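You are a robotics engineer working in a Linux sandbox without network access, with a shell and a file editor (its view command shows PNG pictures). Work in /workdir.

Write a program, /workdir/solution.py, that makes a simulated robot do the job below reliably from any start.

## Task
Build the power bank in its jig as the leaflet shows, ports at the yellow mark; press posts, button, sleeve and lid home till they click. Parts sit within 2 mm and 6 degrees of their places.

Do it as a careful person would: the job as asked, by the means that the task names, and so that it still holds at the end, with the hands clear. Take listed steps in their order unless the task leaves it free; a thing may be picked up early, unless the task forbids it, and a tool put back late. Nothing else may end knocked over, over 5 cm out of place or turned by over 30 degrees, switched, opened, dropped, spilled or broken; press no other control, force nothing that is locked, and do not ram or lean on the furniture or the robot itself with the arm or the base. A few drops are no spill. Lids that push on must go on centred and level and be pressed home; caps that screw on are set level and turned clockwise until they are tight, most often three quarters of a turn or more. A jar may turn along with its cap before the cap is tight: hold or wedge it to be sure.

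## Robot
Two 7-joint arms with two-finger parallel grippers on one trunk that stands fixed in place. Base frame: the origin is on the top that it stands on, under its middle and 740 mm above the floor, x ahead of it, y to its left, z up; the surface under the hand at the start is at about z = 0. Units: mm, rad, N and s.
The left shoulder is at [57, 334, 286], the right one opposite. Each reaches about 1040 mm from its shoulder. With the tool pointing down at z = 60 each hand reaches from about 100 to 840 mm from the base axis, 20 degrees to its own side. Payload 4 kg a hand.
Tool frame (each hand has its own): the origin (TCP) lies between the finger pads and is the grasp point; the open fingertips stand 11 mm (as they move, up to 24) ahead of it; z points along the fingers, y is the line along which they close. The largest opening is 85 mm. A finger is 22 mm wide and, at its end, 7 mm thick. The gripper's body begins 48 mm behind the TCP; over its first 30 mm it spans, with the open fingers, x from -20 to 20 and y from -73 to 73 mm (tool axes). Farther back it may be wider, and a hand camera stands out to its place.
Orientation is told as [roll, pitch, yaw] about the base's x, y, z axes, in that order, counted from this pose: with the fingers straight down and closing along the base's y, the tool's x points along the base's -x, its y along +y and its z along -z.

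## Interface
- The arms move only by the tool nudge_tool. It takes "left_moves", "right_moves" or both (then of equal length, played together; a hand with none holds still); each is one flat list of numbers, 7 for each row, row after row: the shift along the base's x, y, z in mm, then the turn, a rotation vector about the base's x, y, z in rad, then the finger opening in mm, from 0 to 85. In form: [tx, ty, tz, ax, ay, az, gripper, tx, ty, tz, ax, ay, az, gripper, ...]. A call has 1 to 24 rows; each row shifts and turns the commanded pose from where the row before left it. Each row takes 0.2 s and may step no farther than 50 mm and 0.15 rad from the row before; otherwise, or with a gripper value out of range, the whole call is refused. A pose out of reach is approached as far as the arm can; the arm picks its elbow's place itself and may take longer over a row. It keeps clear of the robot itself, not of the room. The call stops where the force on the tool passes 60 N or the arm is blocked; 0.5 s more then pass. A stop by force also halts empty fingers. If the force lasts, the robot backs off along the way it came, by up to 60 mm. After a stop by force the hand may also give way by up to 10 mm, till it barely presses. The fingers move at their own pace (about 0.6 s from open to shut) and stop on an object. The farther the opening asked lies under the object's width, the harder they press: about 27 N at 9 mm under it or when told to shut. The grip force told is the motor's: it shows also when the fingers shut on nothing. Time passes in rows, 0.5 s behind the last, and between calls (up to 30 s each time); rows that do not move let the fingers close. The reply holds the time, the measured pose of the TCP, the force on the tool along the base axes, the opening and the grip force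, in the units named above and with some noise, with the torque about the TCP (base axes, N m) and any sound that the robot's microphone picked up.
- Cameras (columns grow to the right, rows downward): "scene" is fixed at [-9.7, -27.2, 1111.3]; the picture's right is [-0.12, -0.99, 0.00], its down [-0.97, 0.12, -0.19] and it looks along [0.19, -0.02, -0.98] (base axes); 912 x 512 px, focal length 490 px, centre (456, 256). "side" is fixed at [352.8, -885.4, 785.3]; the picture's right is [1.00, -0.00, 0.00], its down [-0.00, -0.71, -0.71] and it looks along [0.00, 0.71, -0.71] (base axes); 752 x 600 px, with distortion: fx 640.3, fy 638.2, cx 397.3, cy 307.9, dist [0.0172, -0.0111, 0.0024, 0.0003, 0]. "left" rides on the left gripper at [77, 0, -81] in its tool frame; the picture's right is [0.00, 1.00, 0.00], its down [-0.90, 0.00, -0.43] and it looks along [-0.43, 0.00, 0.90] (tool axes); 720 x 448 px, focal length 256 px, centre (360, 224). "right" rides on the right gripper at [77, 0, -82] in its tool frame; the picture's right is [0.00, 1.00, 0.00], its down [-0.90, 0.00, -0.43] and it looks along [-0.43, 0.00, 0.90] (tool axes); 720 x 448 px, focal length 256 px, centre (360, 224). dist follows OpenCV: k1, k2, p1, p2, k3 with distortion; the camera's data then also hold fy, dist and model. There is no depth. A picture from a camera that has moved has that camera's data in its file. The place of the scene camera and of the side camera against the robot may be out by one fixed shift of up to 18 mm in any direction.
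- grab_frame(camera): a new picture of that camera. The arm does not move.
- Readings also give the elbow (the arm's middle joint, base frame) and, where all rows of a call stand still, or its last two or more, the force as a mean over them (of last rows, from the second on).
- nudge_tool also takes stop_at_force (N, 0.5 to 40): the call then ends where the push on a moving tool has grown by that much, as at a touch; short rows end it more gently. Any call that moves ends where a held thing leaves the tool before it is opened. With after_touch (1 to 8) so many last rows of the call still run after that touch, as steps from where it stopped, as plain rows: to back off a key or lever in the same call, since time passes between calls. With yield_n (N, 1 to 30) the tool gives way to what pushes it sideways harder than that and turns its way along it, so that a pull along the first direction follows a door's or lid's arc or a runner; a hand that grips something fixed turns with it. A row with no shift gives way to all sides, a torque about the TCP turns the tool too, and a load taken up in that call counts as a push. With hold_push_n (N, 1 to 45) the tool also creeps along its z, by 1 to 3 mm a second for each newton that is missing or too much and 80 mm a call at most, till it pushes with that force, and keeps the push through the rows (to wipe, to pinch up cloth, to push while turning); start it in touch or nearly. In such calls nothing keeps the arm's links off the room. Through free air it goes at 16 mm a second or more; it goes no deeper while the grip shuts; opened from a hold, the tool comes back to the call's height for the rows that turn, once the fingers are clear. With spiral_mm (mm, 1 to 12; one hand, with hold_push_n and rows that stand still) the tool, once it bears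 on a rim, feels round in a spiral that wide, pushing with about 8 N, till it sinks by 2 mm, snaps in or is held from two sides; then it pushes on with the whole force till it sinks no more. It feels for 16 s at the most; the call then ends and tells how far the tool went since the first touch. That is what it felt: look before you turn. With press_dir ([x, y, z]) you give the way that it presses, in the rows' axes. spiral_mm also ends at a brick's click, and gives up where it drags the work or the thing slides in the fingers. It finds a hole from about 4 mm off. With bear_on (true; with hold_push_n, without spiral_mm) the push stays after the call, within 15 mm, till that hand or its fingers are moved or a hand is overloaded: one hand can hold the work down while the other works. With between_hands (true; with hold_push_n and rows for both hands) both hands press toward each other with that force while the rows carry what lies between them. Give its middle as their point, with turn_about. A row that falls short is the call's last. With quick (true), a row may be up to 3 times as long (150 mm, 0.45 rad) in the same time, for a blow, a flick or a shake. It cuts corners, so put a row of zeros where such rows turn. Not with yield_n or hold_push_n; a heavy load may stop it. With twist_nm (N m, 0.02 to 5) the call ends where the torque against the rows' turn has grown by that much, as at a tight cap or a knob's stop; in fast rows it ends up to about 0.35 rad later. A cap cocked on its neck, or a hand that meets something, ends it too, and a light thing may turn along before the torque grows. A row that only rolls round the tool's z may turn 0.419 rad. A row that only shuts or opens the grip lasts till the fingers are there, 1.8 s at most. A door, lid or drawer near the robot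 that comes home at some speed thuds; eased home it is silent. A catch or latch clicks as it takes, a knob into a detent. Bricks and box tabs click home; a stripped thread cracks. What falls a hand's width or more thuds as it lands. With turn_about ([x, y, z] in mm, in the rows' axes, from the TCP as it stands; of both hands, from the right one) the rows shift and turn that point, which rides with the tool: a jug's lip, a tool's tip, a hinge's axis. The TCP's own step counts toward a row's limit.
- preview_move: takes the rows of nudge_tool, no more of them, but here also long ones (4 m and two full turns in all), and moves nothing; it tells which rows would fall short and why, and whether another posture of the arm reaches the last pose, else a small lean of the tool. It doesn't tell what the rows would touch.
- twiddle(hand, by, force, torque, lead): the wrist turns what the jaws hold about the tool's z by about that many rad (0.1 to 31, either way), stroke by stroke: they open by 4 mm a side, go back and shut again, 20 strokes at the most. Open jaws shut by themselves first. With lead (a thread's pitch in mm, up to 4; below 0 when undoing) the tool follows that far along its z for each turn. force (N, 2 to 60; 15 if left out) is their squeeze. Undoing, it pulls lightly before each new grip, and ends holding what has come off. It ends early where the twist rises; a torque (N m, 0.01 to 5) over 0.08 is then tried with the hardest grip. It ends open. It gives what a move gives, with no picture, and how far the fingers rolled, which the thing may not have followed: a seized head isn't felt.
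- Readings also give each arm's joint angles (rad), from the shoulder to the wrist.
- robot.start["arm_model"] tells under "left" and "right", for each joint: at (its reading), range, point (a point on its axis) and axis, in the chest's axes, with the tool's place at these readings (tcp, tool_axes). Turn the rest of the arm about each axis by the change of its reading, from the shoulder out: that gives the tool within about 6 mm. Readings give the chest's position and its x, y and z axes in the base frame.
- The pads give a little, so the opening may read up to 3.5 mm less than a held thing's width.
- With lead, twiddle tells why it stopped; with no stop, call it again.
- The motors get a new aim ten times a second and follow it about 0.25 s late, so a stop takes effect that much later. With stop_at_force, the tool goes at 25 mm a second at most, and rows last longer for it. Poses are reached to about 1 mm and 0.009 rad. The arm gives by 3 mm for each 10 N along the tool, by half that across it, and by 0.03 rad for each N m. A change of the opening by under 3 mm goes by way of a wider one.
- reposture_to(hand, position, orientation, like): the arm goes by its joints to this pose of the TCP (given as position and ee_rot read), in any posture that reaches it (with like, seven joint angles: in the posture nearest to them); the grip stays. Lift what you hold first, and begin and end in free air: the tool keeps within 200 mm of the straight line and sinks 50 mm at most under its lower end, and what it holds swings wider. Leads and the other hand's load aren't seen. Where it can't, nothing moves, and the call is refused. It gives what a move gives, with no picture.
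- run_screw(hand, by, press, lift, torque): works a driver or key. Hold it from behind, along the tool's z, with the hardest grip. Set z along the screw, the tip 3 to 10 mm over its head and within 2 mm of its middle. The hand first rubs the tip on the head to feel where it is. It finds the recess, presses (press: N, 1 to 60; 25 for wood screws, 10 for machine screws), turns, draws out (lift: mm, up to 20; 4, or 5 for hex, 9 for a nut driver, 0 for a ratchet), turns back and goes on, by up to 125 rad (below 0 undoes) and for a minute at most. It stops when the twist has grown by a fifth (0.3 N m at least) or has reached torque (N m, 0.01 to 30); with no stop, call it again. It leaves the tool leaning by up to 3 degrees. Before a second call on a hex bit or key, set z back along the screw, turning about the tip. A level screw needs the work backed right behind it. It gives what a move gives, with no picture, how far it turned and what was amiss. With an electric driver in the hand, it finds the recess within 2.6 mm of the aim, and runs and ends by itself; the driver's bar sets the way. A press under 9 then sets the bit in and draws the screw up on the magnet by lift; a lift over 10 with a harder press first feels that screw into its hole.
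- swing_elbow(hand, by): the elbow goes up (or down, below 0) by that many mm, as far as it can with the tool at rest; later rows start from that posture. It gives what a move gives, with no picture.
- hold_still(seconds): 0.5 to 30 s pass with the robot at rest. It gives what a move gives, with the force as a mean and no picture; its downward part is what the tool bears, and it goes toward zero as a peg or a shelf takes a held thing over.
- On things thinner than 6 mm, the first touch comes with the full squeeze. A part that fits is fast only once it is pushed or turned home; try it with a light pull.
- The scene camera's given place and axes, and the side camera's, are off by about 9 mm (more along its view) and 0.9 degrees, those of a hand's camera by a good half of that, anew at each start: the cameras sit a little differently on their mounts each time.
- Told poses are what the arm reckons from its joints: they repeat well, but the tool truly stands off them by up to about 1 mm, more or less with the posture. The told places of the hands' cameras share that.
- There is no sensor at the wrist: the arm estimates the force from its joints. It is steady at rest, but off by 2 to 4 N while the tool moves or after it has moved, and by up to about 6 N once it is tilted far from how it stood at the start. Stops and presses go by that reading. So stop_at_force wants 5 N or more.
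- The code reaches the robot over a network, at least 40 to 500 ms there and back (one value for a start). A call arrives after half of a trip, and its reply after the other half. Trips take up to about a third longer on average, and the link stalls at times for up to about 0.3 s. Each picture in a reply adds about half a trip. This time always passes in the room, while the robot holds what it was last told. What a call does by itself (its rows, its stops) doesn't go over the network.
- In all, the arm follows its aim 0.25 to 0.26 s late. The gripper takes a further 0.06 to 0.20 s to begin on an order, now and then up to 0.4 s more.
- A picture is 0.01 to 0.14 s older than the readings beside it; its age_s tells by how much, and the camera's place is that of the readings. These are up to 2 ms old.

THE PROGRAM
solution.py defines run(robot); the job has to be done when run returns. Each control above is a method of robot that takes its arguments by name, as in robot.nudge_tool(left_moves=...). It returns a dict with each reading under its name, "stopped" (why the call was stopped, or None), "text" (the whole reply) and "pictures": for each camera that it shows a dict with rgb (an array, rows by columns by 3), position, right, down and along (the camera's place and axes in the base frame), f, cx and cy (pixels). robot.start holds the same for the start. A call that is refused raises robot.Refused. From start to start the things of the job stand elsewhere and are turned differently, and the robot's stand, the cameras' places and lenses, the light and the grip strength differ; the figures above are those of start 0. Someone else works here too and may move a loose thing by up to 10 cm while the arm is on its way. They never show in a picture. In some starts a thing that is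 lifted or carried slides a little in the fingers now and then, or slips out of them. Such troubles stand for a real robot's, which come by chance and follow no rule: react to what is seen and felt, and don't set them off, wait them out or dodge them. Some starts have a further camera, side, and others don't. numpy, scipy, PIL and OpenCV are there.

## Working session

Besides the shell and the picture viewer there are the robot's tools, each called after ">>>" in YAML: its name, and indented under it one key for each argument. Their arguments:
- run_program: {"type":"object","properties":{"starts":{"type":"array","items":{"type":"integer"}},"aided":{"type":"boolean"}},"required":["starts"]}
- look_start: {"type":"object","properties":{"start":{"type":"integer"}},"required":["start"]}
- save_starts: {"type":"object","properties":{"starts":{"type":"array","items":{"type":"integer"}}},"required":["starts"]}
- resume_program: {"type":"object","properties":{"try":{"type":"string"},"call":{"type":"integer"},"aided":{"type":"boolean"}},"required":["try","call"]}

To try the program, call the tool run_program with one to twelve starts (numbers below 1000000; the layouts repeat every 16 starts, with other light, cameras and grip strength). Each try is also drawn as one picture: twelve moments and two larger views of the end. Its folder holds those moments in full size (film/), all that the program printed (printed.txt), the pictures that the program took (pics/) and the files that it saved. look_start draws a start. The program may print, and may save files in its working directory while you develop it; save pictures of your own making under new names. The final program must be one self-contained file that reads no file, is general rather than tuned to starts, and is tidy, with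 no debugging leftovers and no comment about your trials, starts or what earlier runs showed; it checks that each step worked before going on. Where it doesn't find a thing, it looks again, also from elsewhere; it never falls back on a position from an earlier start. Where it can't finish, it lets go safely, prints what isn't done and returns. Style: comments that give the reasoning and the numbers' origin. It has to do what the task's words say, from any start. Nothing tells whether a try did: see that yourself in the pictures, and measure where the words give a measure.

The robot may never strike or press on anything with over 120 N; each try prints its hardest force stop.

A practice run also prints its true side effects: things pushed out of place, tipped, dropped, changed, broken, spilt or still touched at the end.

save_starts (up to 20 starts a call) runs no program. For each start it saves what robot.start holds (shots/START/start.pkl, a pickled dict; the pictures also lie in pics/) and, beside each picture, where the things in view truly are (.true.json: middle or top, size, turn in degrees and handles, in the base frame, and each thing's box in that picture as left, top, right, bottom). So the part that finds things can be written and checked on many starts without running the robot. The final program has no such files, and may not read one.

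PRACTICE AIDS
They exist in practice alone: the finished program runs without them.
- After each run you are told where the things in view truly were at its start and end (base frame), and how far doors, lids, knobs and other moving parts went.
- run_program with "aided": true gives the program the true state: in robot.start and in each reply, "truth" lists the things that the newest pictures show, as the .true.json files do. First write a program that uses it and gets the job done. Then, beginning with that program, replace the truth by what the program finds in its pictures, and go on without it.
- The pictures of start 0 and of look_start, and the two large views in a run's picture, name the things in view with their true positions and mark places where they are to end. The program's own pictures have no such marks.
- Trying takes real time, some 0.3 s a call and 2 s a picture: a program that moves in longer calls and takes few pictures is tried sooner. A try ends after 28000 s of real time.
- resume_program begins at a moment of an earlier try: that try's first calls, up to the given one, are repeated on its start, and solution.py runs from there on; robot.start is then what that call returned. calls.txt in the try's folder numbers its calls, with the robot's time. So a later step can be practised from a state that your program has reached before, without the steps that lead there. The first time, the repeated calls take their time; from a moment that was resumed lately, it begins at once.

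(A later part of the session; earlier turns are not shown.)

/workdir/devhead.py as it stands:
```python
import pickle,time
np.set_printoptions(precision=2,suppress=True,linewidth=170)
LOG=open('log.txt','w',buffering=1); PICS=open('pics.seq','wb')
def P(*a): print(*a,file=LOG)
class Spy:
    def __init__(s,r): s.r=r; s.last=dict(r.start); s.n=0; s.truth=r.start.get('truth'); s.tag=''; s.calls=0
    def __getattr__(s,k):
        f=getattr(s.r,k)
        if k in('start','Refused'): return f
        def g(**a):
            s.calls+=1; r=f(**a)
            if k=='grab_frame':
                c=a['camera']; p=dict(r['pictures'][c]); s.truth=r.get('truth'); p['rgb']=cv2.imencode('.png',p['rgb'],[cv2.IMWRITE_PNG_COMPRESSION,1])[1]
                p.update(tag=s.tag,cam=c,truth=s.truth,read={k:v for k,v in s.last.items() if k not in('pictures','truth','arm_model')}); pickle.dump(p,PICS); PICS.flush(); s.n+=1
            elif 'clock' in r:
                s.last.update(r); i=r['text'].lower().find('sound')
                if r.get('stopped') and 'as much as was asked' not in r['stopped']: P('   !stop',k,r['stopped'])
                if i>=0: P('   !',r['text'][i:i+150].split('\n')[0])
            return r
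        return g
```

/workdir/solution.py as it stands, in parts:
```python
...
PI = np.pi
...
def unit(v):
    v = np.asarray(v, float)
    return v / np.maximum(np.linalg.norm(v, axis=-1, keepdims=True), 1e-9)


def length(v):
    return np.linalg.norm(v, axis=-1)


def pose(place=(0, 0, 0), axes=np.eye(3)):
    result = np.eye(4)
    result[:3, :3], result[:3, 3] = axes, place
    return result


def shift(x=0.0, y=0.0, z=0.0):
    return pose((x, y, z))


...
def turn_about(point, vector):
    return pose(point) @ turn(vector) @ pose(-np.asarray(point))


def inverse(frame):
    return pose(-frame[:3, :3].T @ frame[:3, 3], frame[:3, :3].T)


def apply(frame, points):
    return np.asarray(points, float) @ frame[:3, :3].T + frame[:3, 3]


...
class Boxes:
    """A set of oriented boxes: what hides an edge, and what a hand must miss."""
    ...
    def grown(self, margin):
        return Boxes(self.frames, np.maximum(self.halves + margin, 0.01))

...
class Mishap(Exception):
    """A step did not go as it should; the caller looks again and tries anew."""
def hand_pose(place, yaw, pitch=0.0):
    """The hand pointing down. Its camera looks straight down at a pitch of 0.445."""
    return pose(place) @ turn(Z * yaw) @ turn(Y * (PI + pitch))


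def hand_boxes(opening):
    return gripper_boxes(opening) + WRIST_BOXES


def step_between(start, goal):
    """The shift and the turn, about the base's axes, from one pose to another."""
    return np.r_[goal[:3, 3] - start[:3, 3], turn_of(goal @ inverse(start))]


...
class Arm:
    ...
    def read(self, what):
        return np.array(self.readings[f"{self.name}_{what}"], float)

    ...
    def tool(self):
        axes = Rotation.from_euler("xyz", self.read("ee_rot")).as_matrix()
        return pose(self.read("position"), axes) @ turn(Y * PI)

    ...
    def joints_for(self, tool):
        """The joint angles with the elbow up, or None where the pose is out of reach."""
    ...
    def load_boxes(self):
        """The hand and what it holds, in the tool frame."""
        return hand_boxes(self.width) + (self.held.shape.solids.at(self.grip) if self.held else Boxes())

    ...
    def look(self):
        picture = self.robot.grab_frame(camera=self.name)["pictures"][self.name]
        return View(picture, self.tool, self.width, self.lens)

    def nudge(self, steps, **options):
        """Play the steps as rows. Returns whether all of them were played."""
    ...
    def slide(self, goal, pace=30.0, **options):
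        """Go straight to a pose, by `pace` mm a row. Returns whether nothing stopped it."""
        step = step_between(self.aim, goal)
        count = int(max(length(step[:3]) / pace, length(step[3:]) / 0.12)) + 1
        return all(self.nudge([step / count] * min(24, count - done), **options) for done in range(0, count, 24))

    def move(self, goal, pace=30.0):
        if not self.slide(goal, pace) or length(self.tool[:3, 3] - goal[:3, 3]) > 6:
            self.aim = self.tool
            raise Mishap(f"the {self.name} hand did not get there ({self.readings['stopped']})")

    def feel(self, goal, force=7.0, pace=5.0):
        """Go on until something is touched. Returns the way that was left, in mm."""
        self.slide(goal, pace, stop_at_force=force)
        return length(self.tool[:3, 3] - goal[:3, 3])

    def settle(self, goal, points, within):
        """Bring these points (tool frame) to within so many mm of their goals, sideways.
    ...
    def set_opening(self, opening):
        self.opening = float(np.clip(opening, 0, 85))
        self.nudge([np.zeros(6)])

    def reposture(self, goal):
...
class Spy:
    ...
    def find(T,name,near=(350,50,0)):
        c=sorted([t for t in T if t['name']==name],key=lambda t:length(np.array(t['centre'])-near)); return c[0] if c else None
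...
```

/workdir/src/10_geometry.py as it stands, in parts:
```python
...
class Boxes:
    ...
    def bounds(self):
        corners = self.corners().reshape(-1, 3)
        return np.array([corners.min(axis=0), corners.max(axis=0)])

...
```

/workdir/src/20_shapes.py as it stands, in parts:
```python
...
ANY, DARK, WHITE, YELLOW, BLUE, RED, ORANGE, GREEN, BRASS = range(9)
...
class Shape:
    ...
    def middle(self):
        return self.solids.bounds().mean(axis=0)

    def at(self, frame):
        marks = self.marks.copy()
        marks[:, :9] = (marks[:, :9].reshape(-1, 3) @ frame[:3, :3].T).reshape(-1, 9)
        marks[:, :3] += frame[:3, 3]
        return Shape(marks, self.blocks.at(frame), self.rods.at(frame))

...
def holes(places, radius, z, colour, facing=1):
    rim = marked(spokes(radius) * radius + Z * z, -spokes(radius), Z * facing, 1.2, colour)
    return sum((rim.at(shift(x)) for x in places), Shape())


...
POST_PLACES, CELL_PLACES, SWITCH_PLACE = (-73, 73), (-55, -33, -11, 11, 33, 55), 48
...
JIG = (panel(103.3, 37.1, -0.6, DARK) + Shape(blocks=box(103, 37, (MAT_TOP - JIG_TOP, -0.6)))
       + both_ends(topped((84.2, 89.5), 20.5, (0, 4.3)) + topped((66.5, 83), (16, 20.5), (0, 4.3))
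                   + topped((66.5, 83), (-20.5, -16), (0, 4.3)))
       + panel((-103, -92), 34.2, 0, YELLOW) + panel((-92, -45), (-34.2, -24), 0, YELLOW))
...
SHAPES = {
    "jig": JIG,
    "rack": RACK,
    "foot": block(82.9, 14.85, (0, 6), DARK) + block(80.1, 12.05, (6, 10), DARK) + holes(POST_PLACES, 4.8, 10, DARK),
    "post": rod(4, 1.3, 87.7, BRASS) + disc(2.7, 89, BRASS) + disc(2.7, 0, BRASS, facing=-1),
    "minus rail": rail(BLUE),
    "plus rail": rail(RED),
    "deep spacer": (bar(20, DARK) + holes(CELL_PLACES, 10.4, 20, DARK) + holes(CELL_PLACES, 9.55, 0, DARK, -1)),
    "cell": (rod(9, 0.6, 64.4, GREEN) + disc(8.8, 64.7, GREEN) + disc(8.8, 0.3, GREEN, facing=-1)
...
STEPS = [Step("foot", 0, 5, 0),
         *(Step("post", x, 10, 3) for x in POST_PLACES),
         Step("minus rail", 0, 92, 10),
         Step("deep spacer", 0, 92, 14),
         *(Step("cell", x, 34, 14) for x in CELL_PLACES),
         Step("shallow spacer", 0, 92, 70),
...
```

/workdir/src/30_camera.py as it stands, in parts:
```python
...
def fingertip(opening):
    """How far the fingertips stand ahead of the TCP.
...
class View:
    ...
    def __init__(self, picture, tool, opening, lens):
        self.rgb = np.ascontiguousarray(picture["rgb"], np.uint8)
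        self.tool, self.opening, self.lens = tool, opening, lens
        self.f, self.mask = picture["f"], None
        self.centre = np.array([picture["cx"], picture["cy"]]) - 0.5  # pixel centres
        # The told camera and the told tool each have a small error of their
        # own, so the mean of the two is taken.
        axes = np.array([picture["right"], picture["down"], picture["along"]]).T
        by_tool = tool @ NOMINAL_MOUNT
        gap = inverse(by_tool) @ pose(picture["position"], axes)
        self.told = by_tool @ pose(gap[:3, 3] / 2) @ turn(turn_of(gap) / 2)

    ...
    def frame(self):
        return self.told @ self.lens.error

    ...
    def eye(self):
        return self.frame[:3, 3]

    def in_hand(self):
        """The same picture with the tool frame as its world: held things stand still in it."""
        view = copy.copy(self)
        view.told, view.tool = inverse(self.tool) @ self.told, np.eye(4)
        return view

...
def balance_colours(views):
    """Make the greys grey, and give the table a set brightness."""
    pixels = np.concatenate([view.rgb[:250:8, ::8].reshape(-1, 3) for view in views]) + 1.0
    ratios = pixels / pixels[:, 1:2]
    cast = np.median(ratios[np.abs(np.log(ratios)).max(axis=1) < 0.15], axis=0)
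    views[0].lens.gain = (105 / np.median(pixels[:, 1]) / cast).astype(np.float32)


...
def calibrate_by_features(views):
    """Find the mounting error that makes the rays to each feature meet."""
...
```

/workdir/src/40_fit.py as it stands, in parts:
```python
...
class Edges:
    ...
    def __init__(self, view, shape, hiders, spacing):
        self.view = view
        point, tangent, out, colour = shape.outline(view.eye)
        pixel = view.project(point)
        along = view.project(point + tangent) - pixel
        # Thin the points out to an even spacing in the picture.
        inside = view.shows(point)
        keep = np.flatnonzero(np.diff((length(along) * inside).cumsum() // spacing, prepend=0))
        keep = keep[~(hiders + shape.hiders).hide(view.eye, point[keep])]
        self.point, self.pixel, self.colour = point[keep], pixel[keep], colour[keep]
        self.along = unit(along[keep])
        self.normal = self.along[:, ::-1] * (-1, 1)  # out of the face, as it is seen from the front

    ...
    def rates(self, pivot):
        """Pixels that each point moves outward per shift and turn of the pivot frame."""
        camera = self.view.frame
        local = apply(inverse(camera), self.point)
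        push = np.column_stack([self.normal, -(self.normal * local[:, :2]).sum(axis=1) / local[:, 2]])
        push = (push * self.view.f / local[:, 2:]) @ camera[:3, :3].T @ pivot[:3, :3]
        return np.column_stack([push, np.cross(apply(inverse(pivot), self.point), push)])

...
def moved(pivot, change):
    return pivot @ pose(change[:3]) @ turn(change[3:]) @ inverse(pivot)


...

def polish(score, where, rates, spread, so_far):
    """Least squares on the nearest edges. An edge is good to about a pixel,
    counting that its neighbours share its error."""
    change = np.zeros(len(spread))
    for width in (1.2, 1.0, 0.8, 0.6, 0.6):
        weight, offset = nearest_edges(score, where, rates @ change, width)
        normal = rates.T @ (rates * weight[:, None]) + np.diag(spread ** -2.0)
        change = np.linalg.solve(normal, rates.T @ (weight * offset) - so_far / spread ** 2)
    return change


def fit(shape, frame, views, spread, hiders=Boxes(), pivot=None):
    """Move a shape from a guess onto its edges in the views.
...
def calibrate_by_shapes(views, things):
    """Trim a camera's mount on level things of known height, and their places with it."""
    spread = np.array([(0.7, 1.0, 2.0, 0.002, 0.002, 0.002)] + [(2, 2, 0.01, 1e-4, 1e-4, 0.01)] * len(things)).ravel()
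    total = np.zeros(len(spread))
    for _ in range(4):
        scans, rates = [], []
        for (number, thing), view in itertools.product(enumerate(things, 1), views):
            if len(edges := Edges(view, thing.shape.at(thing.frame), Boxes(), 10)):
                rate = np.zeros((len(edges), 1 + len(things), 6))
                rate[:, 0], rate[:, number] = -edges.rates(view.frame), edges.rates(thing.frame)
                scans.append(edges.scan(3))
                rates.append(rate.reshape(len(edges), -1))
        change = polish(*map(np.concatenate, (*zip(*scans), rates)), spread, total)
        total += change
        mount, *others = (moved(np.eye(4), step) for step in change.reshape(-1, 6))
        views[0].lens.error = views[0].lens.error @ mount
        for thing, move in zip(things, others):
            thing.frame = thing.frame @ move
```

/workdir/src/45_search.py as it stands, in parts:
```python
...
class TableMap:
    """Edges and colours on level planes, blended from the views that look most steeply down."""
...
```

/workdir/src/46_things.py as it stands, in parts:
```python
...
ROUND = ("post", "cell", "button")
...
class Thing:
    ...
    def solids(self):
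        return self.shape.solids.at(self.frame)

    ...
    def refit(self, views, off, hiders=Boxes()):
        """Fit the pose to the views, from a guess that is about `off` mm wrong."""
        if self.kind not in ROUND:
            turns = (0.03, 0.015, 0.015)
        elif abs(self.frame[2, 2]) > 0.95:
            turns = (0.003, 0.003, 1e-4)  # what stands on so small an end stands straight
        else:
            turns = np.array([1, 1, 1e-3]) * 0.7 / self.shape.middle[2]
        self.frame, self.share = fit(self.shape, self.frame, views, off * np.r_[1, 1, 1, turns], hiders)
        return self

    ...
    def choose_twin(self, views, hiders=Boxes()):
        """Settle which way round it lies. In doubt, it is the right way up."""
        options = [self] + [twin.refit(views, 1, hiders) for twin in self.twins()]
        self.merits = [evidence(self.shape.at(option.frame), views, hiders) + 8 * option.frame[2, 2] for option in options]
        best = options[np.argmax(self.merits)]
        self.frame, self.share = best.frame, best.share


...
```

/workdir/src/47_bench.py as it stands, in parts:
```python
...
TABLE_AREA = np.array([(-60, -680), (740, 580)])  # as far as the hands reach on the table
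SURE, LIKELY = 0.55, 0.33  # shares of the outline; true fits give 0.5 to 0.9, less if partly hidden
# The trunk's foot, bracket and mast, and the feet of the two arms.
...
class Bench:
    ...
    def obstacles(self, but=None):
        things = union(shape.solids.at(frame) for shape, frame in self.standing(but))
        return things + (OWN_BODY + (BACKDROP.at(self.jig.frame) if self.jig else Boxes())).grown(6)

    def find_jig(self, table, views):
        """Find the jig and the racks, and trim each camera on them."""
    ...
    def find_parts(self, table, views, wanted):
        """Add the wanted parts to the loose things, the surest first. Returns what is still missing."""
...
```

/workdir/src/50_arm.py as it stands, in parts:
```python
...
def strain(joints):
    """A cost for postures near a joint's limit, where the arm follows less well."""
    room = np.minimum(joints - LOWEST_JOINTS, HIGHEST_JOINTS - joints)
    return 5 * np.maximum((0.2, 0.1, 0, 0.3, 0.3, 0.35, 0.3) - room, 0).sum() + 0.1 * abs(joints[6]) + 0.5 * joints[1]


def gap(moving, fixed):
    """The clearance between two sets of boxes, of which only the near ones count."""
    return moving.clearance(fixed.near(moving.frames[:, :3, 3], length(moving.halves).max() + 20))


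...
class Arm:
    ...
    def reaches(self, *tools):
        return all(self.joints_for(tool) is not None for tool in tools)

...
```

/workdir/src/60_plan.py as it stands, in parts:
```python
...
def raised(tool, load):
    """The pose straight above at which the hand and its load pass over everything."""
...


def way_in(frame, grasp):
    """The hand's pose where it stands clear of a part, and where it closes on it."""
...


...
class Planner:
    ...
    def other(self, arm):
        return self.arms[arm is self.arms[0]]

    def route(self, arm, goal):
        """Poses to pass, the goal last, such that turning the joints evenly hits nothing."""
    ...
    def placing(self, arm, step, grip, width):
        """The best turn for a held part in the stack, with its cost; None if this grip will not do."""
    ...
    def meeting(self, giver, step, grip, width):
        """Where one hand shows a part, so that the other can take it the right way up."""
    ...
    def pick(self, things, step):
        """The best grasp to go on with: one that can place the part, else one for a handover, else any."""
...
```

```bash
cd /workdir && python - <<'E'
s=open('src/40_fit.py').read()
s=s.replace('''def polish(score, where, rates, spread, so_far):
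    """Least squares on the nearest edges. An edge is good to about a pixel,
    counting that its neighbours share its error."""''','''def polish(score, where, rates, spread, so_far, worth=150):
    """Least squares on the nearest edges. Neighbours share their errors, so all
    of them count as no more than `worth` edges that are good to a pixel."""''')
s=s.replace('''        normal = rates.T @ (rates * weight[:, None])''','''        weight = weight * worth / max(weight.sum(), worth)
        normal = rates.T @ (rates * weight[:, None])''')
s=s.replace("(*zip(*scans), rates)), spread, total)","(*zip(*scans), rates)), spread, total, worth=2000)")
open('src/40_fit.py','w').write(s)
s=open('src/46_things.py').read()
s=s.replace('''            turns = (0.03, 0.015, 0.015)
''','''            turns = (0.03, 0.015, 0.015)
            # A bar's roll shows weakly from above. So that errors do not add up, a small one is found anew.
            roll = np.arctan2(self.frame[2, 1], self.frame[2, 2])
            if abs(roll) < 0.06 * off:
                self.frame = self.frame @ turn_about(self.shape.middle, -X * roll)
''')
s=s.replace('''        best = options[np.argmax(self.merits)]''','''        best = options[np.argmax([m + 0.06 * abs(m) * o.frame[2, 2] for m, o in zip(self.merits, options)])]''')
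open('src/46_things.py','w').write(s)
s=open('src/20_shapes.py').read()
s=s.replace('''holes(CELL_PLACES, 10.4, 20, DARK) + holes(CELL_PLACES, 9.55, 0, DARK, -1)),''','''holes(CELL_PLACES, 10.4, 20, DARK) + holes(CELL_PLACES, 9.55, 19.9, DARK)
                    + holes(CELL_PLACES, 9.55, 0, DARK, -1)),''')
open('src/20_shapes.py','w').write(s)
s=open('src/47_bench.py').read()
s=s.replace("SURE, LIKELY = 0.55, 0.33","SURE, LIKELY = 0.52, 0.28")
open('src/47_bench.py','w').write(s)
E
cat > src/70_work.py <<'E'


# ---------------------------------------------------------------------------
# Moving about, looking and fetching
# ---------------------------------------------------------------------------

# x, y, z, yaw and pitch of the left hand; the right one mirrors them. They cover
# the table, and turn and tip the camera enough to tell how it is mounted.
SURVEY = [(380, 430, 250, PI / 2, 0.3), (470, 260, 240, 0.6, 0.1), (300, 290, 250, 0.6, 0.4),
          (300, 190, 250, PI / 2, 0.1), (400, 120, 150, PI / 2, -0.2), (340, 20, 150, PI, -0.3),
          (230, 90, 260, PI, 0.1), (450, 170, 220, PI, 0.4), (350, -20, 200, -PI / 2, 0.4),
          (430, 260, 240, -PI / 2, 0.3), (480, 390, 240, PI, 0.2), (340, 330, 250, PI, 0),
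          (290, 520, 230, -PI / 2 - 0.6, -0.1)]


class Worker:
    def __init__(self, robot):
        self.readings = dict(robot.start)
        self.arms = [Arm(robot, self.readings, name) for name in ("left", "right")]
        self.bench = Bench()
        self.plan = Planner(self.bench, self.arms)
        self.todo = list(STEPS)

    def rise(self, arm):
        above = raised(arm.aim, arm.load_boxes())
        if above[2, 3] > arm.aim[2, 3] + 3:
            arm.move(above)

    def travel(self, arm, goal):
        step = step_between(arm.aim, goal)
        if length(step[:3]) < 70 and length(step[3:]) < 0.3:
            arm.move(goal)
        else:
            for stop in self.plan.route(arm, goal):
                arm.reposture(stop)

    def park(self, arm):
        aside = hand_pose((270, 600 * arm.side, 250), PI)
        if length(arm.tool[:3, 3] - aside[:3, 3]) > 10:
            self.rise(arm)
            self.travel(arm, aside)

    def go_over(self, arm, goal):
        """Bring the hand, through the free air over the parts, to a pose or straight above it."""
        self.park(self.plan.other(arm))
        self.rise(arm)
        self.travel(arm, raised(goal, arm.load_boxes()))

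    def tour(self, arm, poses):
        """A view from each of these poses that the hand can get to."""
        views = []
        arm.set_opening(85)
        for goal in poses:
            try:
                self.go_over(arm, goal)
                views.append(arm.look())
            except Mishap:
                continue
        return views

    def survey(self):
        """Look over the whole table, and find every part that is still to be fitted."""
        views = []
        for offset in (shift(), shift(-35, 30, 15), shift(15, -40, -25)):
            for arm in self.arms:
                views += self.tour(arm, [offset @ hand_pose((x, y * arm.side, z), yaw * arm.side, pitch)
                                         for x, y, z, yaw, pitch in SURVEY])
                if not self.bench.jig:
                    own = [view for view in views if view.lens is arm.lens]
                    balance_colours(own)
                    calibrate_by_features(own)
            table = TableMap(views, *TABLE_AREA)
            if not self.bench.jig:
                self.bench.find_jig(table, views)
            if self.bench.jig:
                self.bench.loose = []
                if not self.bench.find_parts(table, views, [step.kind for step in self.todo]):
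                    return
        if not self.bench.jig:
            raise Mishap("the jig is not to be seen")

    def search_near(self, arm, kind, place):
        """Look for a part that was last seen at this place."""
        poses = []
        for dx, dy in ((0, 0), (-70, 80), (70, 80), (70, -80), (-70, -80)):
            options = [hand_pose((place[0] + dx, place[1] + dy, 200), yaw, 0.25) @ shift(-50) for yaw in range(6)]
            options = [tool for tool in options if arm.reaches(tool)
                       and gap(hand_boxes(85).at(tool), self.bench.obstacles()) > 15]
            poses += sorted(options, key=lambda tool: strain(arm.joints_for(tool)))[:1]
        if views := self.tour(arm, poses):
            self.bench.find_parts(TableMap(views, place[:2] - 230, place[:2] + 230), views, [kind])

    def measure_grip(self, arm, views):
        """Find in the pictures how the held part sits in the fingers."""
        thing, pads = arm.held, shift(z=fingertip(arm.width) - 5)
        spread = (1.5, 0.7, 0.5, 0.01, 0.03, 1e-4) if thing.kind in ROUND else (2, 1, 1.5, 0.02, 0.04, 0.015)
        arm.grip, thing.share = fit(thing.shape, arm.grip, [view.in_hand() for view in views], spread, pivot=pads)
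        thing.frame = arm.tool @ arm.grip

    def close_on(self, arm, thing, grasp):
        """From where the fingers stand clear, go in and grip."""
        clear, closed = way_in(thing.frame, grasp)
        arm.move(clear)
        if arm.feel(closed) > 2.5:
            arm.slide(clear)
            raise Mishap(f"the fingers met something on their way to the {thing.kind}")
        if self.readings["stopped"]:
            arm.move(pose(unit(clear[:3, 3] - closed[:3, 3]) * 1.5) @ arm.tool)
        arm.set_opening(0)
        if not -3.5 < arm.width - grasp.width < 2:
            arm.set_opening(grasp.width + 8)
            arm.slide(clear)
            raise Mishap(f"the fingers did not close properly on the {thing.kind}")
        # The jaws centre the part and turn it square to them; the rest stays as it was seen.
        error = step_between(np.eye(4), inverse(arm.tool) @ closed) * (1, 0, 1, 0, 1, 0)
        arm.held, arm.grip = thing, moved(np.eye(4), error) @ inverse(grasp.tool)

    def aim_at(self, arm, thing, grasp, hiders, views):
        """Take one more look at a part, and refit it to the looks so far. Returns whether it is still there."""
        views.append(arm.look())
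        before = thing.frame
        if Thing(thing.kind, before).refit(views[-1:], 2, hiders).share < 0.55 * thing.share:
            return False
        thing.refit(views, 2, hiders)
        return True

    def pick_up(self, step):
        _, arm, thing, grasp, opening = self.plan.pick([t for t in self.bench.loose if t.kind == step.kind], step)
        self.bench.loose.remove(thing)
        hiders, views = self.bench.hiders(), []
        try:
            above = raised(way_in(thing.frame, grasp)[0], hand_boxes(round(opening)))
            # A look from one side first: it takes two lines of sight to fix the height.
            sides = [above @ shift(y=y) for y in (45, -45, 0)]
            aside = max((raised(tool, hand_boxes(round(opening))) for tool in sides if arm.reaches(tool)),
                        key=lambda tool: min(gap(hand_boxes(60).at(tool), self.bench.obstacles()), 15))
            self.go_over(arm, aside)
            arm.set_opening(opening)
            there = self.aim_at(arm, thing, grasp, hiders, views)
            if there:
                clear = way_in(thing.frame, grasp)[0]
                arm.move(raised(clear, arm.load_boxes()))
                arm.move(clear)
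                there = self.aim_at(arm, thing, grasp, hiders, views)
            if not there:
                raise Mishap(f"the {thing.kind} is no longer where it was")
            self.close_on(arm, thing, grasp)
        finally:
            self.last_seen = arm, thing.middle
        self.rise(arm)
        self.measure_grip(arm, [arm.look()])

    def hand_over(self, giver, meeting):
        taker, thing, grasp = self.plan.other(giver), giver.held, meeting.grasp
        self.go_over(giver, meeting.giver_tool)
        self.measure_grip(giver, [giver.look()])
        hiders, views = hand_boxes(round(giver.width)).at(giver.tool), []
        self.travel(taker, way_in(thing.frame, grasp)[0] @ shift(z=-70))
        taker.set_opening(grasp.width + 14)
        for _ in range(2):
            views.append(taker.look())
            thing.refit(views, 3, hiders)
            taker.move(way_in(thing.frame, grasp)[0])
        self.close_on(taker, thing, grasp)
        giver.held = None
        giver.set_opening(giver.width + 12)
        giver.move(giver.aim @ shift(z=-90))

    def fetch(self, step):
        """Get the part into a hand that can place it. Returns that arm and the part's place in the stack."""
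        while True:
            arm = next((arm for arm in self.arms if arm.held), None)
            if not arm:
                self.pick_up(step)
            elif placing := self.plan.placing(arm, step, arm.grip, arm.width):
                return arm, placing[1]
            elif meeting := self.plan.meeting(arm, step, arm.grip, arm.width):
                self.hand_over(arm, meeting)
            else:
                raise Mishap("no way to place")
E
cat > src/80_build.py <<'E'


# ---------------------------------------------------------------------------
# Building
# ---------------------------------------------------------------------------

class Builder(Worker):
    def measure_stack(self, arm, views):
        bench = self.bench
        shape = bench.built if len(bench.built.marks) else JIG
        carried = arm.held.shape.solids.at(arm.grip).grown(1) if arm.held else Boxes()
        for view in views:
            view.carried = carried
        bench.stack, self.stack_share = fit(shape, bench.stack, views, (1.5, 1.5, 0.7, 0.003, 0.003, 0.01),
                                            JIG.hiders.at(bench.jig.frame) if shape is not JIG else Boxes())

    def line_up(self, arm, step, place):
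        """Look at the part and the stack from both sides, then hold the part just over its entry.

        Both are measured in the same pictures, so the camera's errors cancel.
        """
        def goal(height):
            return shift(z=step.entry - step.seat + height) @ self.bench.stack @ place @ inverse(arm.grip)

        self.go_over(arm, goal(10))
        views = [arm.look()]
        self.measure_grip(arm, views)
        views = []
        for side in (-30, 30):
            arm.move(pose(self.bench.stack[:3, 1] * side) @ goal(10) if step.kind != "cell" and step.kind != "post" else pose(self.bench.stack[:3, 1] * side) @ goal(10))
            views.append(arm.look())
        self.measure_grip(arm, views)
        self.measure_stack(arm, views)
        ends = [(0, 0, 0)] if step.kind in ROUND else [(x, 0, 0) for x in POST_PLACES]
        arm.move(goal(10))
        arm.settle(goal(5), apply(arm.grip, ends), 0.3)

    def height(self, arm):
        return (inverse(self.bench.stack) @ arm.tool @ arm.grip)[2, 3]

    def lower(self, arm, height, pace):
        arm.feel(shift(z=height - self.height(arm)) @ arm.aim, pace=pace)
        return not self.readings["stopped"]

    def insert(self, arm, step):
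        if self.lower(arm, max(step.entry - 8, step.seat - 8), 2):
            self.measure_grip(arm, [arm.look()])
            if self.height(arm) < step.seat + 8 or self.lower(arm, step.seat + 6, 5):
                self.lower(arm, step.seat - 10, 2)
        self.measure_grip(arm, [arm.look()])

    def let_go(self, arm):
        arm.held = None
        arm.set_opening(arm.width + 8)

    def press(self, arm, step, x, opening):
        top = step.seat + SHAPES[step.kind].solids.bounds()[1, 2]
        options = [self.bench.stack @ hand_pose((x, 0, top + fingertip(opening)), yaw) for yaw in (0, PI)]
        goal = min(options, key=lambda tool: length(step_between(arm.aim, tool)[3:]) + 9 * (not arm.reaches(tool)))
        arm.move(shift(z=goal[2, 3] + 18 - arm.aim[2, 3]) @ arm.aim)
        if length(step_between(arm.aim, goal)[3:]) > 0.3:
            self.go_over(arm, shift(z=18) @ goal)
        arm.opening = opening
        arm.move(shift(z=18) @ goal)
        self.push(arm, goal)

    def push(self, arm, goal):
        arm.feel(shift(z=-20) @ goal, force=35, pace=2)

    def fit_part(self, step):
        arm, place = self.fetch(step)
        self.line_up(arm, step, place)
        self.insert(arm, step)
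        self.let_go(arm)
        for x, opening in {"post": [(step.x, 0)], "button": [(step.x, 0)], "sleeve": [(0, 21)], "lid": [(12, 0)]}.get(step.kind, ()):
            self.press(arm, step, x, opening)
        self.bench.built += SHAPES[step.kind].at(shift(step.x, 0, step.seat))
        arm.move(shift(z=25) @ arm.aim)
        self.rise(arm)

    def recover(self, step):
        for arm in self.arms:
            if arm.held and arm.width < 1:
                self.last_seen, arm.held = (arm, arm.tool[:3, 3]), None
            self.rise(arm)
        if not any(arm.held for arm in self.arms):
            def short():
                return sum(t.kind == step.kind for t in self.bench.loose) < sum(s.kind == step.kind for s in self.todo)
            if short():
                self.search_near(self.last_seen[0], step.kind, self.last_seen[1])
            if short():
                self.survey()

    def build(self):
        self.survey()
        while self.todo:
            for _ in range(4):
                try:
                    self.fit_part(self.todo[0])
                    break
                except Mishap as mishap:
                    print(mishap)
                    self.recover(self.todo[0])
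            else:
                return
            self.todo.pop(0)
        for arm in self.arms:
            self.park(arm)


def run(robot):
    Builder(robot).build()
E
python - <<'E'
s=open('/workdir/src/30_camera.py').read()
s=s.replace('''        self.f, self.mask = picture["f"], None
''','''        self.f, self.mask = picture["f"], None
        self.carried = Boxes()  # what the hand holds, in the tool frame
''').replace("view.told, view.tool = inverse(self.tool) @ self.told, np.eye(4)","view.told, view.tool, view.carried = inverse(self.tool) @ self.told, np.eye(4), Boxes()")
open('/workdir/src/30_camera.py','w').write(s)
s=open('/workdir/src/40_fit.py').read()
s=s.replace("~(hiders + shape.hiders).hide","~(hiders + shape.hiders + view.carried.at(view.tool)).hide")
open('/workdir/src/40_fit.py','w').write(s)
E
cat > devtail.py <<'E'

import builtins,traceback
def print(*a): P('>>',*a)
_NAMES={'case foot':'foot','minus rail':'minus rail','deep cell spacer':'deep spacer','shallow cell spacer':'shallow spacer','plus rail':'plus rail','charging board':'board','round cell':'cell','brass post':'post','push button':'button','case sleeve':'sleeve','case lid':'lid'}
def d6(a,b):
    s=step_between(a,b); return '[%.1f %.1f %.1f|%d %d %d]'%(*s[:3],*(s[3:]*1000))
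def wrap(cls,name,before=None,after=None):
    if not hasattr(cls,name): return
    f=getattr(cls,name)
    def g(s,*a,**k):
        c=before(s,*a,**k) if before else None; r=f(s,*a,**k)
        if after: after(s,c,r,*a,**k)
        return r
    setattr(cls,name,g)
STATE=open('state.seq','wb')
def dump(s,what):
    b=s.bench; pickle.dump(dict(what=what,n=SPY.n,calls=SPY.calls,todo=len(s.todo),jig=b.jig.frame,racks=[r.frame for r in b.racks],stack=b.stack,loose=[(t.kind,t.frame,t.share) for t in b.loose],arms={a.name:dict(error=a.lens.error,gain=a.lens.gain,grip=a.grip,held=a.held and a.held.kind,opening=a.opening) for a in s.arms}),STATE); STATE.flush()
def tnear(kind,p):
    c=sorted([t for t in SPY.truth or [] if _NAMES.get(t['name'])==kind],key=lambda t:length(p-t['centre']))
    return 'truth %s y%s t%s'%(c[0]['centre'],c[0]['yaw'],c[0]['tilt']) if c else ''
def _step(s,st): SPY.tag=st.kind; P('== %s %d  t=%d call=%d pic=%d'%(st.kind,st.x,s.readings['clock'],SPY.calls,SPY.n)); dump(s,'step')
wrap(Builder,'fit_part',_step)
wrap(Worker,'survey',None,lambda s,c,r:P('survey',len(s.bench.loose),'of',len(s.todo),s.bench.jig.frame[:3,3],'pics',SPY.n))
wrap(Planner,'pick',None,lambda s,c,r,*a:P(' pick',r.arm.name,r.thing.middle.astype(int),'c%.1f g%.1f o%d q%.2f'%(r.cost,r.grasp.cost,r.opening-r.grasp.width,r.thing.share)))
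wrap(Worker,'aim_at',lambda s,a,t,*x:t.frame,lambda s,c,r,a,t,*x:P('  aim #%d'%(SPY.n-1),d6(c,t.frame),'q%.2f'%t.share,'' if r else 'GONE '+tnear(t.kind,t.middle)))
wrap(Worker,'measure_grip',lambda s,a,*x,**k:a.grip,lambda s,c,r,a,*x,**k:(P('  grip #%d'%(SPY.n-1),d6(c,a.grip),'q%.2f w%.1f'%(a.held.share,a.width)),dump(s,'grip')))
wrap(Worker,'hand_over',lambda s,a,m:P(' handover',m.giver_tool[:3,3],m.giver_tool[:3,2]))
wrap(Builder,'measure_stack',None,lambda s,c,r,*a:(P('  stack',d6(s.bench.jig.frame,s.bench.stack),'q%.2f'%s.stack_share),dump(s,'stack')))
wrap(Builder,'lower',None,lambda s,c,r,a,h,*x:r or P('  touch at %.1f (aim %.1f)'%(s.height(a),h),a.read('wrist_force')))
wrap(Builder,'let_go',lambda s,a:P('  let go at %.1f'%s.height(a),tnear(a.held.kind,a.held.middle)))
def _push(s,arm,goal):
    st=s.todo[0]; arm.look(); P('  before press',tnear(st.kind,goal[:3,3]))
    arm.feel(shift(z=-20)@goal,force=5,pace=1.5); out=[]
    for i in range(16):
        f=arm.read('wrist_force')[2]; out.append('%.1f:%d'%(arm.tool[2,3]-goal[2,3],f))
        if 'click' in s.readings['text']: out.append('CLICK')
        if abs(f)>40: break
        arm.nudge([np.array([0,0,-2.,0,0,0])])
    P('  press',*out); arm.aim=arm.tool; arm.move(shift(z=20)@goal); arm.look(); P('  after press',tnear(st.kind,goal[:3,3]))
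Builder.push=_push
def run(robot):
    global SPY
    SPY=Spy(robot); t0=time.time()
    try: Builder(SPY).build()
    except Exception: P(traceback.format_exc())
    P('end t=%d real=%d'%(SPY.last['clock'],time.time()-t0))
E
python - <<'E'
s=open('/workdir/devhead.py').read()
s=s.replace("i=r['text'].lower().find('sound')","i=max(r['text'].lower().find(w) for w in('sound','click','thud','microphone'))").replace("r['text'][i:i+150].split('\\n')[0]","repr(r['text'][max(0,i-60):i+60]),[k for k in r if k not in s.r.start]")
open('/workdir/devhead.py','w').write(s)
E
cat > mk.sh <<'E'
cd /workdir; cat src/*.py devhead.py devtail.py $1 > solution.py; python -m py_compile solution.py
E
sh mk.sh
```

```text
(no output)
```

>>> run_program:
  starts: [13,11,4]
  aided: true

```text
start 13: the program crashed; ended at 110 s after 56 calls; force stops 0; side effects: none; picture: runs/014_start13/film.png
truly, at the start (base frame, mm): case foot middle [242.0, 335.0, 12.0], turned -21.0 degrees; minus rail middle [357.0, 222.0, 17.0], turned -90.0 degrees; deep cell spacer middle [204.0, -8.0, 10.0], turned -99.0 degrees; shallow cell spacer middle [489.0, 222.0, 14.0], turned -90.0 degrees; plus rail middle [291.0, -222.0, 17.0], turned -90.0 degrees; charging board middle [234.0, -322.0, 6.0], turned -92.0 degrees; round cell middle [448.0, 202.0, 42.0], turned 53.0 degrees; round cell middle [208.0, 241.0, 34.0], turned 45.0 degrees; round cell middle [630.0, 289.0, 34.0], turned 114.0 degrees; round cell middle [458.0, -85.0, 42.0], turned -10.0 degrees; round cell middle [212.0, -211.0, 34.0], turned -37.0 degrees; round cell middle [301.0, -440.0, 34.0], turned 102.0 degrees; brass post middle [465.0, 352.0, 53.0], turned -90.0 degrees; brass post middle [465.0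, -352.0, 53.0], turned -90.0 degrees; push button middle [339.0, -234.0, 13.0], turned 162.0 degrees; case sleeve middle [569.0, -300.0, 49.0], turned 50.0 degrees
truly, at the end (base frame, mm): case foot middle [242.0, 335.0, 12.0], turned -21.0 degrees; minus rail middle [357.0, 222.0, 17.0], turned -90.0 degrees; deep cell spacer middle [204.0, -8.0, 10.0], turned -99.0 degrees; shallow cell spacer middle [489.0, 222.0, 14.0], turned -90.0 degrees; plus rail middle [291.0, -222.0, 17.0], turned -90.0 degrees; charging board middle [234.0, -322.0, 6.0], turned -92.0 degrees; round cell middle [448.0, 202.0, 42.0], turned 53.0 degrees; round cell middle [208.0, 241.0, 34.0], turned 45.0 degrees; round cell middle [630.0, 289.0, 34.0], turned 114.0 degrees; round cell middle [458.0, -85.0, 42.0], turned -10.0 degrees; round cell middle [212.0, -211.0, 34.0], turned -37.0 degrees; round cell middle [301.0, -440.0, 34.0], turned 102.0 degrees; brass post middle [465.0, 352.0, 53.0], turned -90.0 degrees; brass post middle [465.0, -352.0, 53.0], turned -90.0 degrees; push button middle [339.0, -234.0, 13.0], turned 162.0 degrees; case sleeve middle [569.0, -300.0, 49.0], turned 50.0 degrees
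Traceback (most recent call last):
  File "solution.py", line 1639, in run
    try: Builder(SPY).build()
         ~~~~~~~~~~~~~~~~~~^^
  File "solution.py", line 1558, in build
    self.survey()
    ~~~~~~~~~~~^^
  File "solution.py", line 1607, in g
    if after: after(s,c,r,*a,**k)
              ~~~~~^^^^^^^^^^^^^^
  File "solution.py", line 1618, in <lambda>
    wrap(Worker,'survey',None,lambda s,c,r:P('survey',len(s.bench.loose),'of',len(s.todo),s.bench.jig.frame[:3,3],'pics',SPY.n))
                                           ~^^^^^^^^^^^^^^^^^^^^^^^^^^^^^^^^^^^^^^^^^^^^^^^^^^^^^^^^^^^^^^^^^^^^^^^^^^^^^^^^^^^
  File "solution.py", line 1579, in P
    def P(*a): print(*a,file=LOG)
               ~~~~~^^^^^^^^^^^^^
TypeError: print() got an unexpected keyword argument 'file'

During handling of the above exception, another exception occurred:

Traceback (most recent call last):
  File "solution.py", line 1640, in run
    except Exception: P(traceback.format_exc())
                      ~^^^^^^^^^^^^^^^^^^^^^^^^
  File "solution.py", line 1579, in P
    def P(*a): print(*a,file=LOG)
               ~~~~~^^^^^^^^^^^^^
TypeError: print() got an unexpected keyword argument 'file'

start 11: the program crashed; ended at 118 s after 56 calls; force stops 0; side effects: none; picture: runs/014_start11/film.png
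truly, at the start (base frame, mm): case foot middle [191.0, 272.0, 13.0], turned -90.0 degrees; minus rail middle [257.0, 272.0, 17.0], turned -90.0 degrees; deep cell spacer middle [377.0, 152.0, 18.0], turned 98.0 degrees; shallow cell spacer middle [84.0, 113.0, 6.0], turned -95.0 degrees; plus rail middle [191.0, -172.0, 17.0], turned -90.0 degrees; charging board middle [257.0, -172.0, 21.0], turned -90.0 degrees; round cell middle [399.0, 330.0, 42.0], turned -110.0 degrees; round cell middle [418.0, 404.0, 42.0], turned 100.0 degrees; round cell middle [321.0, 197.0, 42.0], turned -157.0 degrees; round cell middle [120.0, -129.0, 34.0], turned -135.0 degrees; round cell middle [89.0, -234.0, 34.0], turned -150.0 degrees; round cell middle [394.0, -401.0, 34.0], turned -69.0 degrees; brass post middle [365.0, 402.0, 53.0], turned -90.0 degrees; brass post middle [365.0, -302.0, 53.0], turned -90.0 degrees; push button middle [180.0, -8.0, 13.0], turned 89.0 degrees; case sleeve middle [389.0, -172.0, 52.0], turned -90.0 degrees
truly, at the end (base frame, mm): case foot middle [191.0, 272.0, 13.0], turned -90.0 degrees; minus rail middle [257.0, 272.0, 17.0], turned -90.0 degrees; deep cell spacer middle [377.0, 152.0, 18.0], turned 98.0 degrees; shallow cell spacer middle [84.0, 113.0, 6.0], turned -95.0 degrees; plus rail middle [191.0, -172.0, 17.0], turned -90.0 degrees; charging board middle [257.0, -172.0, 21.0], turned -90.0 degrees; round cell middle [399.0, 330.0, 42.0], turned -110.0 degrees; round cell middle [418.0, 404.0, 42.0], turned 100.0 degrees; round cell middle [321.0, 197.0, 42.0], turned -157.0 degrees; round cell middle [120.0, -129.0, 34.0], turned -135.0 degrees; round cell middle [89.0, -234.0, 34.0], turned -150.0 degrees; round cell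 middle [394.0, -401.0, 34.0], turned -69.0 degrees; brass post middle [365.0, 402.0, 53.0], turned -90.0 degrees; brass post middle [365.0, -302.0, 53.0], turned -90.0 degrees; push button middle [180.0, -8.0, 13.0], turned 89.0 degrees; case sleeve middle [389.0, -172.0, 52.0], turned -90.0 degrees
Traceback (most recent call last):
  File "solution.py", line 1639, in run
    try: Builder(SPY).build()
         ~~~~~~~~~~~~~~~~~~^^
  File "solution.py", line 1558, in build
    self.survey()
    ~~~~~~~~~~~^^
  File "solution.py", line 1607, in g
    if after: after(s,c,r,*a,**k)
              ~~~~~^^^^^^^^^^^^^^
  File "solution.py", line 1618, in <lambda>
    wrap(Worker,'survey',None,lambda s,c,r:P('survey',len(s.bench.loose),'of',len(s.todo),s.bench.jig.frame[:3,3],'pics',SPY.n))
                                           ~^^^^^^^^^^^^^^^^^^^^^^^^^^^^^^^^^^^^^^^^^^^^^^^^^^^^^^^^^^^^^^^^^^^^^^^^^^^^^^^^^^^
  File "solution.py", line 1579, in P
    def P(*a): print(*a,file=LOG)
               ~~~~~^^^^^^^^^^^^^
TypeError: print() got an unexpected keyword argument 'file'

During handling of the above exception, another exception occurred:

Traceback (most recent call last):
  File "solution.py", line 1640, in run
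    except Exception: P(traceback.format_exc())
                      ~^^^^^^^^^^^^^^^^^^^^^^^^
  File "solution.py", line 1579, in P
    def P(*a): print(*a,file=LOG)
               ~~~~~^^^^^^^^^^^^^
TypeError: print() got an unexpected keyword argument 'file'

start 4: the program crashed; ended at 107 s after 56 calls; force stops 0; side effects: none; picture: runs/014_start4/film.png
truly, at the start (base frame, mm): case foot middle [291.0, 222.0, 13.0], turned -90.0 degrees; minus rail middle [357.0, 222.0, 17.0], turned -90.0 degrees; deep cell spacer middle [224.0, 217.0, 10.0], turned -95.0 degrees; shallow cell spacer middle [541.0, 309.0, 12.0], turned 118.0 degrees; plus rail middle [291.0, -222.0, 17.0], turned -90.0 degrees; charging board middle [263.0, -55.0, 14.0], turned -118.0 degrees; round cell middle [182.0, 207.0, 34.0], turned 87.0 degrees; round cell middle [438.0, 258.0, 42.0], turned 10.0 degrees; round cell middle [473.0, 195.0, 42.0], turned -169.0 degrees; round cell middle [574.0, -246.0, 34.0], turned 38.0 degrees; round cell middle [221.0, -315.0, 34.0], turned 127.0 degrees; round cell middle [446.0, -444.0, 34.0], turned -159.0 degrees; brass post middle [465.0, 352.0, 53.0], turned -90.0 degrees; brass post middle [465.0, -352.0, 53.0], turned -90.0 degrees; push button middle [190.0, 51.0, 5.0], turned -64.0 degrees; case sleeve middle [602.0, -375.0, 44.0], turned -91.0 degrees
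truly, at the end (base frame, mm): case foot middle [291.0, 222.0, 13.0], turned -90.0 degrees; minus rail middle [357.0, 222.0, 17.0], turned -90.0 degrees; deep cell spacer middle [224.0, 217.0, 10.0], turned -95.0 degrees; shallow cell spacer middle [541.0, 309.0, 12.0], turned 118.0 degrees; plus rail middle [291.0, -222.0, 17.0], turned -90.0 degrees; charging board middle [263.0, -55.0, 14.0], turned -118.0 degrees; round cell middle [182.0, 207.0, 34.0], turned 87.0 degrees; round cell middle [438.0, 258.0, 42.0], turned 10.0 degrees; round cell middle [473.0, 195.0, 42.0], turned -169.0 degrees; round cell middle [574.0, -246.0, 34.0], turned 38.0 degrees; round cell middle [221.0, -315.0, 34.0], turned 127.0 degrees; round cell middle [446.0, -444.0, 34.0], turned -159.0 degrees; brass post middle [465.0, 352.0, 53.0], turned -90.0 degrees; brass post middle [465.0, -352.0, 53.0], turned -90.0 degrees; push button middle [190.0, 51.0, 5.0], turned -64.0 degrees; case sleeve middle [602.0, -375.0, 44.0], turned -91.0 degrees
Traceback (most recent call last):
  File "solution.py", line 1639, in run
    try: Builder(SPY).build()
         ~~~~~~~~~~~~~~~~~~^^
  File "solution.py", line 1558, in build
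    self.survey()
    ~~~~~~~~~~~^^
  File "solution.py", line 1607, in g
    if after: after(s,c,r,*a,**k)
              ~~~~~^^^^^^^^^^^^^^
  File "solution.py", line 1618, in <lambda>
    wrap(Worker,'survey',None,lambda s,c,r:P('survey',len(s.bench.loose),'of',len(s.todo),s.bench.jig.frame[:3,3],'pics',SPY.n))
                                           ~^^^^^^^^^^^^^^^^^^^^^^^^^^^^^^^^^^^^^^^^^^^^^^^^^^^^^^^^^^^^^^^^^^^^^^^^^^^^^^^^^^^
  File "solution.py", line 1579, in P
    def P(*a): print(*a,file=LOG)
               ~~~~~^^^^^^^^^^^^^
TypeError: print() got an unexpected keyword argument 'file'

During handling of the above exception, another exception occurred:

Traceback (most recent call last):
  File "solution.py", line 1640, in run
    except Exception: P(traceback.format_exc())
                      ~^^^^^^^^^^^^^^^^^^^^^^^^
  File "solution.py", line 1579, in P
    def P(*a): print(*a,file=LOG)
               ~~~~~^^^^^^^^^^^^^
TypeError: print() got an unexpected keyword argument 'file'
```

```bash
cd /workdir && sed -i 's/^def P(\*a): print(\*a,file=LOG)/import builtins\ndef P(*a): builtins.print(*a,file=LOG)/' devhead.py && sh mk.sh
```

```text
(no output)
```

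>>> run_program:
  starts: [13,11]
  aided: true

```text
start 13: the program ran to its end; ended at 209 s after 93 calls; force stops 0; side effects: none; picture: runs/015_start13/film.png
truly, at the start (base frame, mm): case foot middle [242.0, 335.0, 12.0], turned -21.0 degrees; minus rail middle [357.0, 222.0, 17.0], turned -90.0 degrees; deep cell spacer middle [204.0, -8.0, 10.0], turned -99.0 degrees; shallow cell spacer middle [489.0, 222.0, 14.0], turned -90.0 degrees; plus rail middle [291.0, -222.0, 17.0], turned -90.0 degrees; charging board middle [234.0, -322.0, 6.0], turned -92.0 degrees; round cell middle [448.0, 202.0, 42.0], turned 53.0 degrees; round cell middle [208.0, 241.0, 34.0], turned 45.0 degrees; round cell middle [630.0, 289.0, 34.0], turned 114.0 degrees; round cell middle [458.0, -85.0, 42.0], turned -10.0 degrees; round cell middle [212.0, -211.0, 34.0], turned -37.0 degrees; round cell middle [301.0, -440.0, 34.0], turned 102.0 degrees; brass post middle [465.0, 352.0, 53.0], turned -90.0 degrees; brass post middle [465.0, -352.0, 53.0], turned -90.0 degrees; push button middle [339.0, -234.0, 13.0], turned 162.0 degrees; case sleeve middle [569.0, -300.0, 49.0], turned 50.0 degrees
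truly, at the end (base frame, mm): case foot middle [242.0, 335.0, 12.0], turned -21.0 degrees; minus rail middle [357.0, 222.0, 17.0], turned -90.0 degrees; deep cell spacer middle [204.0, -8.0, 10.0], turned -99.0 degrees; shallow cell spacer middle [489.0, 222.0, 14.0], turned -90.0 degrees; plus rail middle [291.0, -222.0, 17.0], turned -90.0 degrees; charging board middle [234.0, -322.0, 6.0], turned -92.0 degrees; round cell middle [448.0, 202.0, 42.0], turned 53.0 degrees; round cell middle [208.0, 241.0, 34.0], turned 45.0 degrees; round cell middle [630.0, 289.0, 34.0], turned 114.0 degrees; round cell middle [458.0, -85.0, 42.0], turned -10.0 degrees; round cell middle [212.0, -211.0, 34.0], turned -37.0 degrees; round cell middle [301.0, -440.0, 34.0], turned 102.0 degrees; brass post middle [465.0, 352.0, 53.0], turned -90.0 degrees; brass post middle [465.0, -352.0, 53.0], turned -90.0 degrees; push button middle [339.0, -234.0, 13.0], turned 162.0 degrees; case sleeve middle [569.0, -300.0, 49.0], turned 50.0 degrees

start 11: the program ran to its end; ended at 444 s after 247 calls; force stops 0; side effects: none; picture: runs/015_start11/film.png
truly, at the start (base frame, mm): case foot middle [191.0, 272.0, 13.0], turned -90.0 degrees; minus rail middle [257.0, 272.0, 17.0], turned -90.0 degrees; deep cell spacer middle [377.0, 152.0, 18.0], turned 98.0 degrees; shallow cell spacer middle [84.0, 113.0, 6.0], turned -95.0 degrees; plus rail middle [191.0, -172.0, 17.0], turned -90.0 degrees; charging board middle [257.0, -172.0, 21.0], turned -90.0 degrees; round cell middle [399.0, 330.0, 42.0], turned -110.0 degrees; round cell middle [418.0, 404.0, 42.0], turned 100.0 degrees; round cell middle [321.0, 197.0, 42.0], turned -157.0 degrees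; round cell middle [120.0, -129.0, 34.0], turned -135.0 degrees; round cell middle [89.0, -234.0, 34.0], turned -150.0 degrees; round cell middle [394.0, -401.0, 34.0], turned -69.0 degrees; brass post middle [365.0, 402.0, 53.0], turned -90.0 degrees; brass post middle [365.0, -302.0, 53.0], turned -90.0 degrees; push button middle [180.0, -8.0, 13.0], turned 89.0 degrees; case sleeve middle [389.0, -172.0, 52.0], turned -90.0 degrees
truly, at the end (base frame, mm): case foot middle [282.0, 50.0, 37.0], turned -83.0 degrees; minus rail middle [257.0, 272.0, 17.0], turned -90.0 degrees; deep cell spacer middle [378.0, 152.0, 18.0], turned 99.0 degrees; shallow cell spacer middle [84.0, 113.0, 6.0], turned -95.0 degrees; plus rail middle [191.0, -172.0, 17.0], turned -90.0 degrees; charging board middle [257.0, -172.0, 21.0], turned -90.0 degrees; round cell middle [399.0, 330.0, 42.0], turned -110.0 degrees; round cell middle [418.0, 404.0, 42.0], turned 100.0 degrees; round cell middle [321.0, 197.0, 42.0], turned -157.0 degrees; round cell middle [120.0, -129.0, 34.0], turned -135.0 degrees; round cell middle [89.0, -234.0, 34.0], turned -150.0 degrees; round cell middle [394.0, -401.0, 34.0], turned -69.0 degrees; brass post middle [314.0, 127.0, 28.0], turned 59.0 degrees; brass post middle [363.0, 126.0, 12.0], turned 8.0 degrees; push button middle [180.0, -8.0, 13.0], turned 89.0 degrees; case sleeve middle [389.0, -172.0, 52.0], turned -90.0 degrees
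```

```bash
cd /workdir; cat runs/015_start13/log.txt | cut -c1-260 | head -150
```

```text
survey 17 of 17 [380.19  -0.08  22.  ] pics 26
== foot 0  t=110 call=56 pic=26
 pick right [241 335  11] c2.8 g0.0 o14 q0.80
>> no free way for the right hand
== foot 0  t=158 call=66 pic=30
 pick right [241 334  11] c2.9 g0.0 o14 q0.83
>> no free way for the right hand
== foot 0  t=174 call=75 pic=34
 pick right [241 334  11] c2.9 g0.0 o14 q0.83
>> no free way for the right hand
== foot 0  t=191 call=84 pic=38
 pick right [241 334  11] c2.9 g0.0 o14 q0.83
>> no free way for the right hand
end t=208 real=225
```

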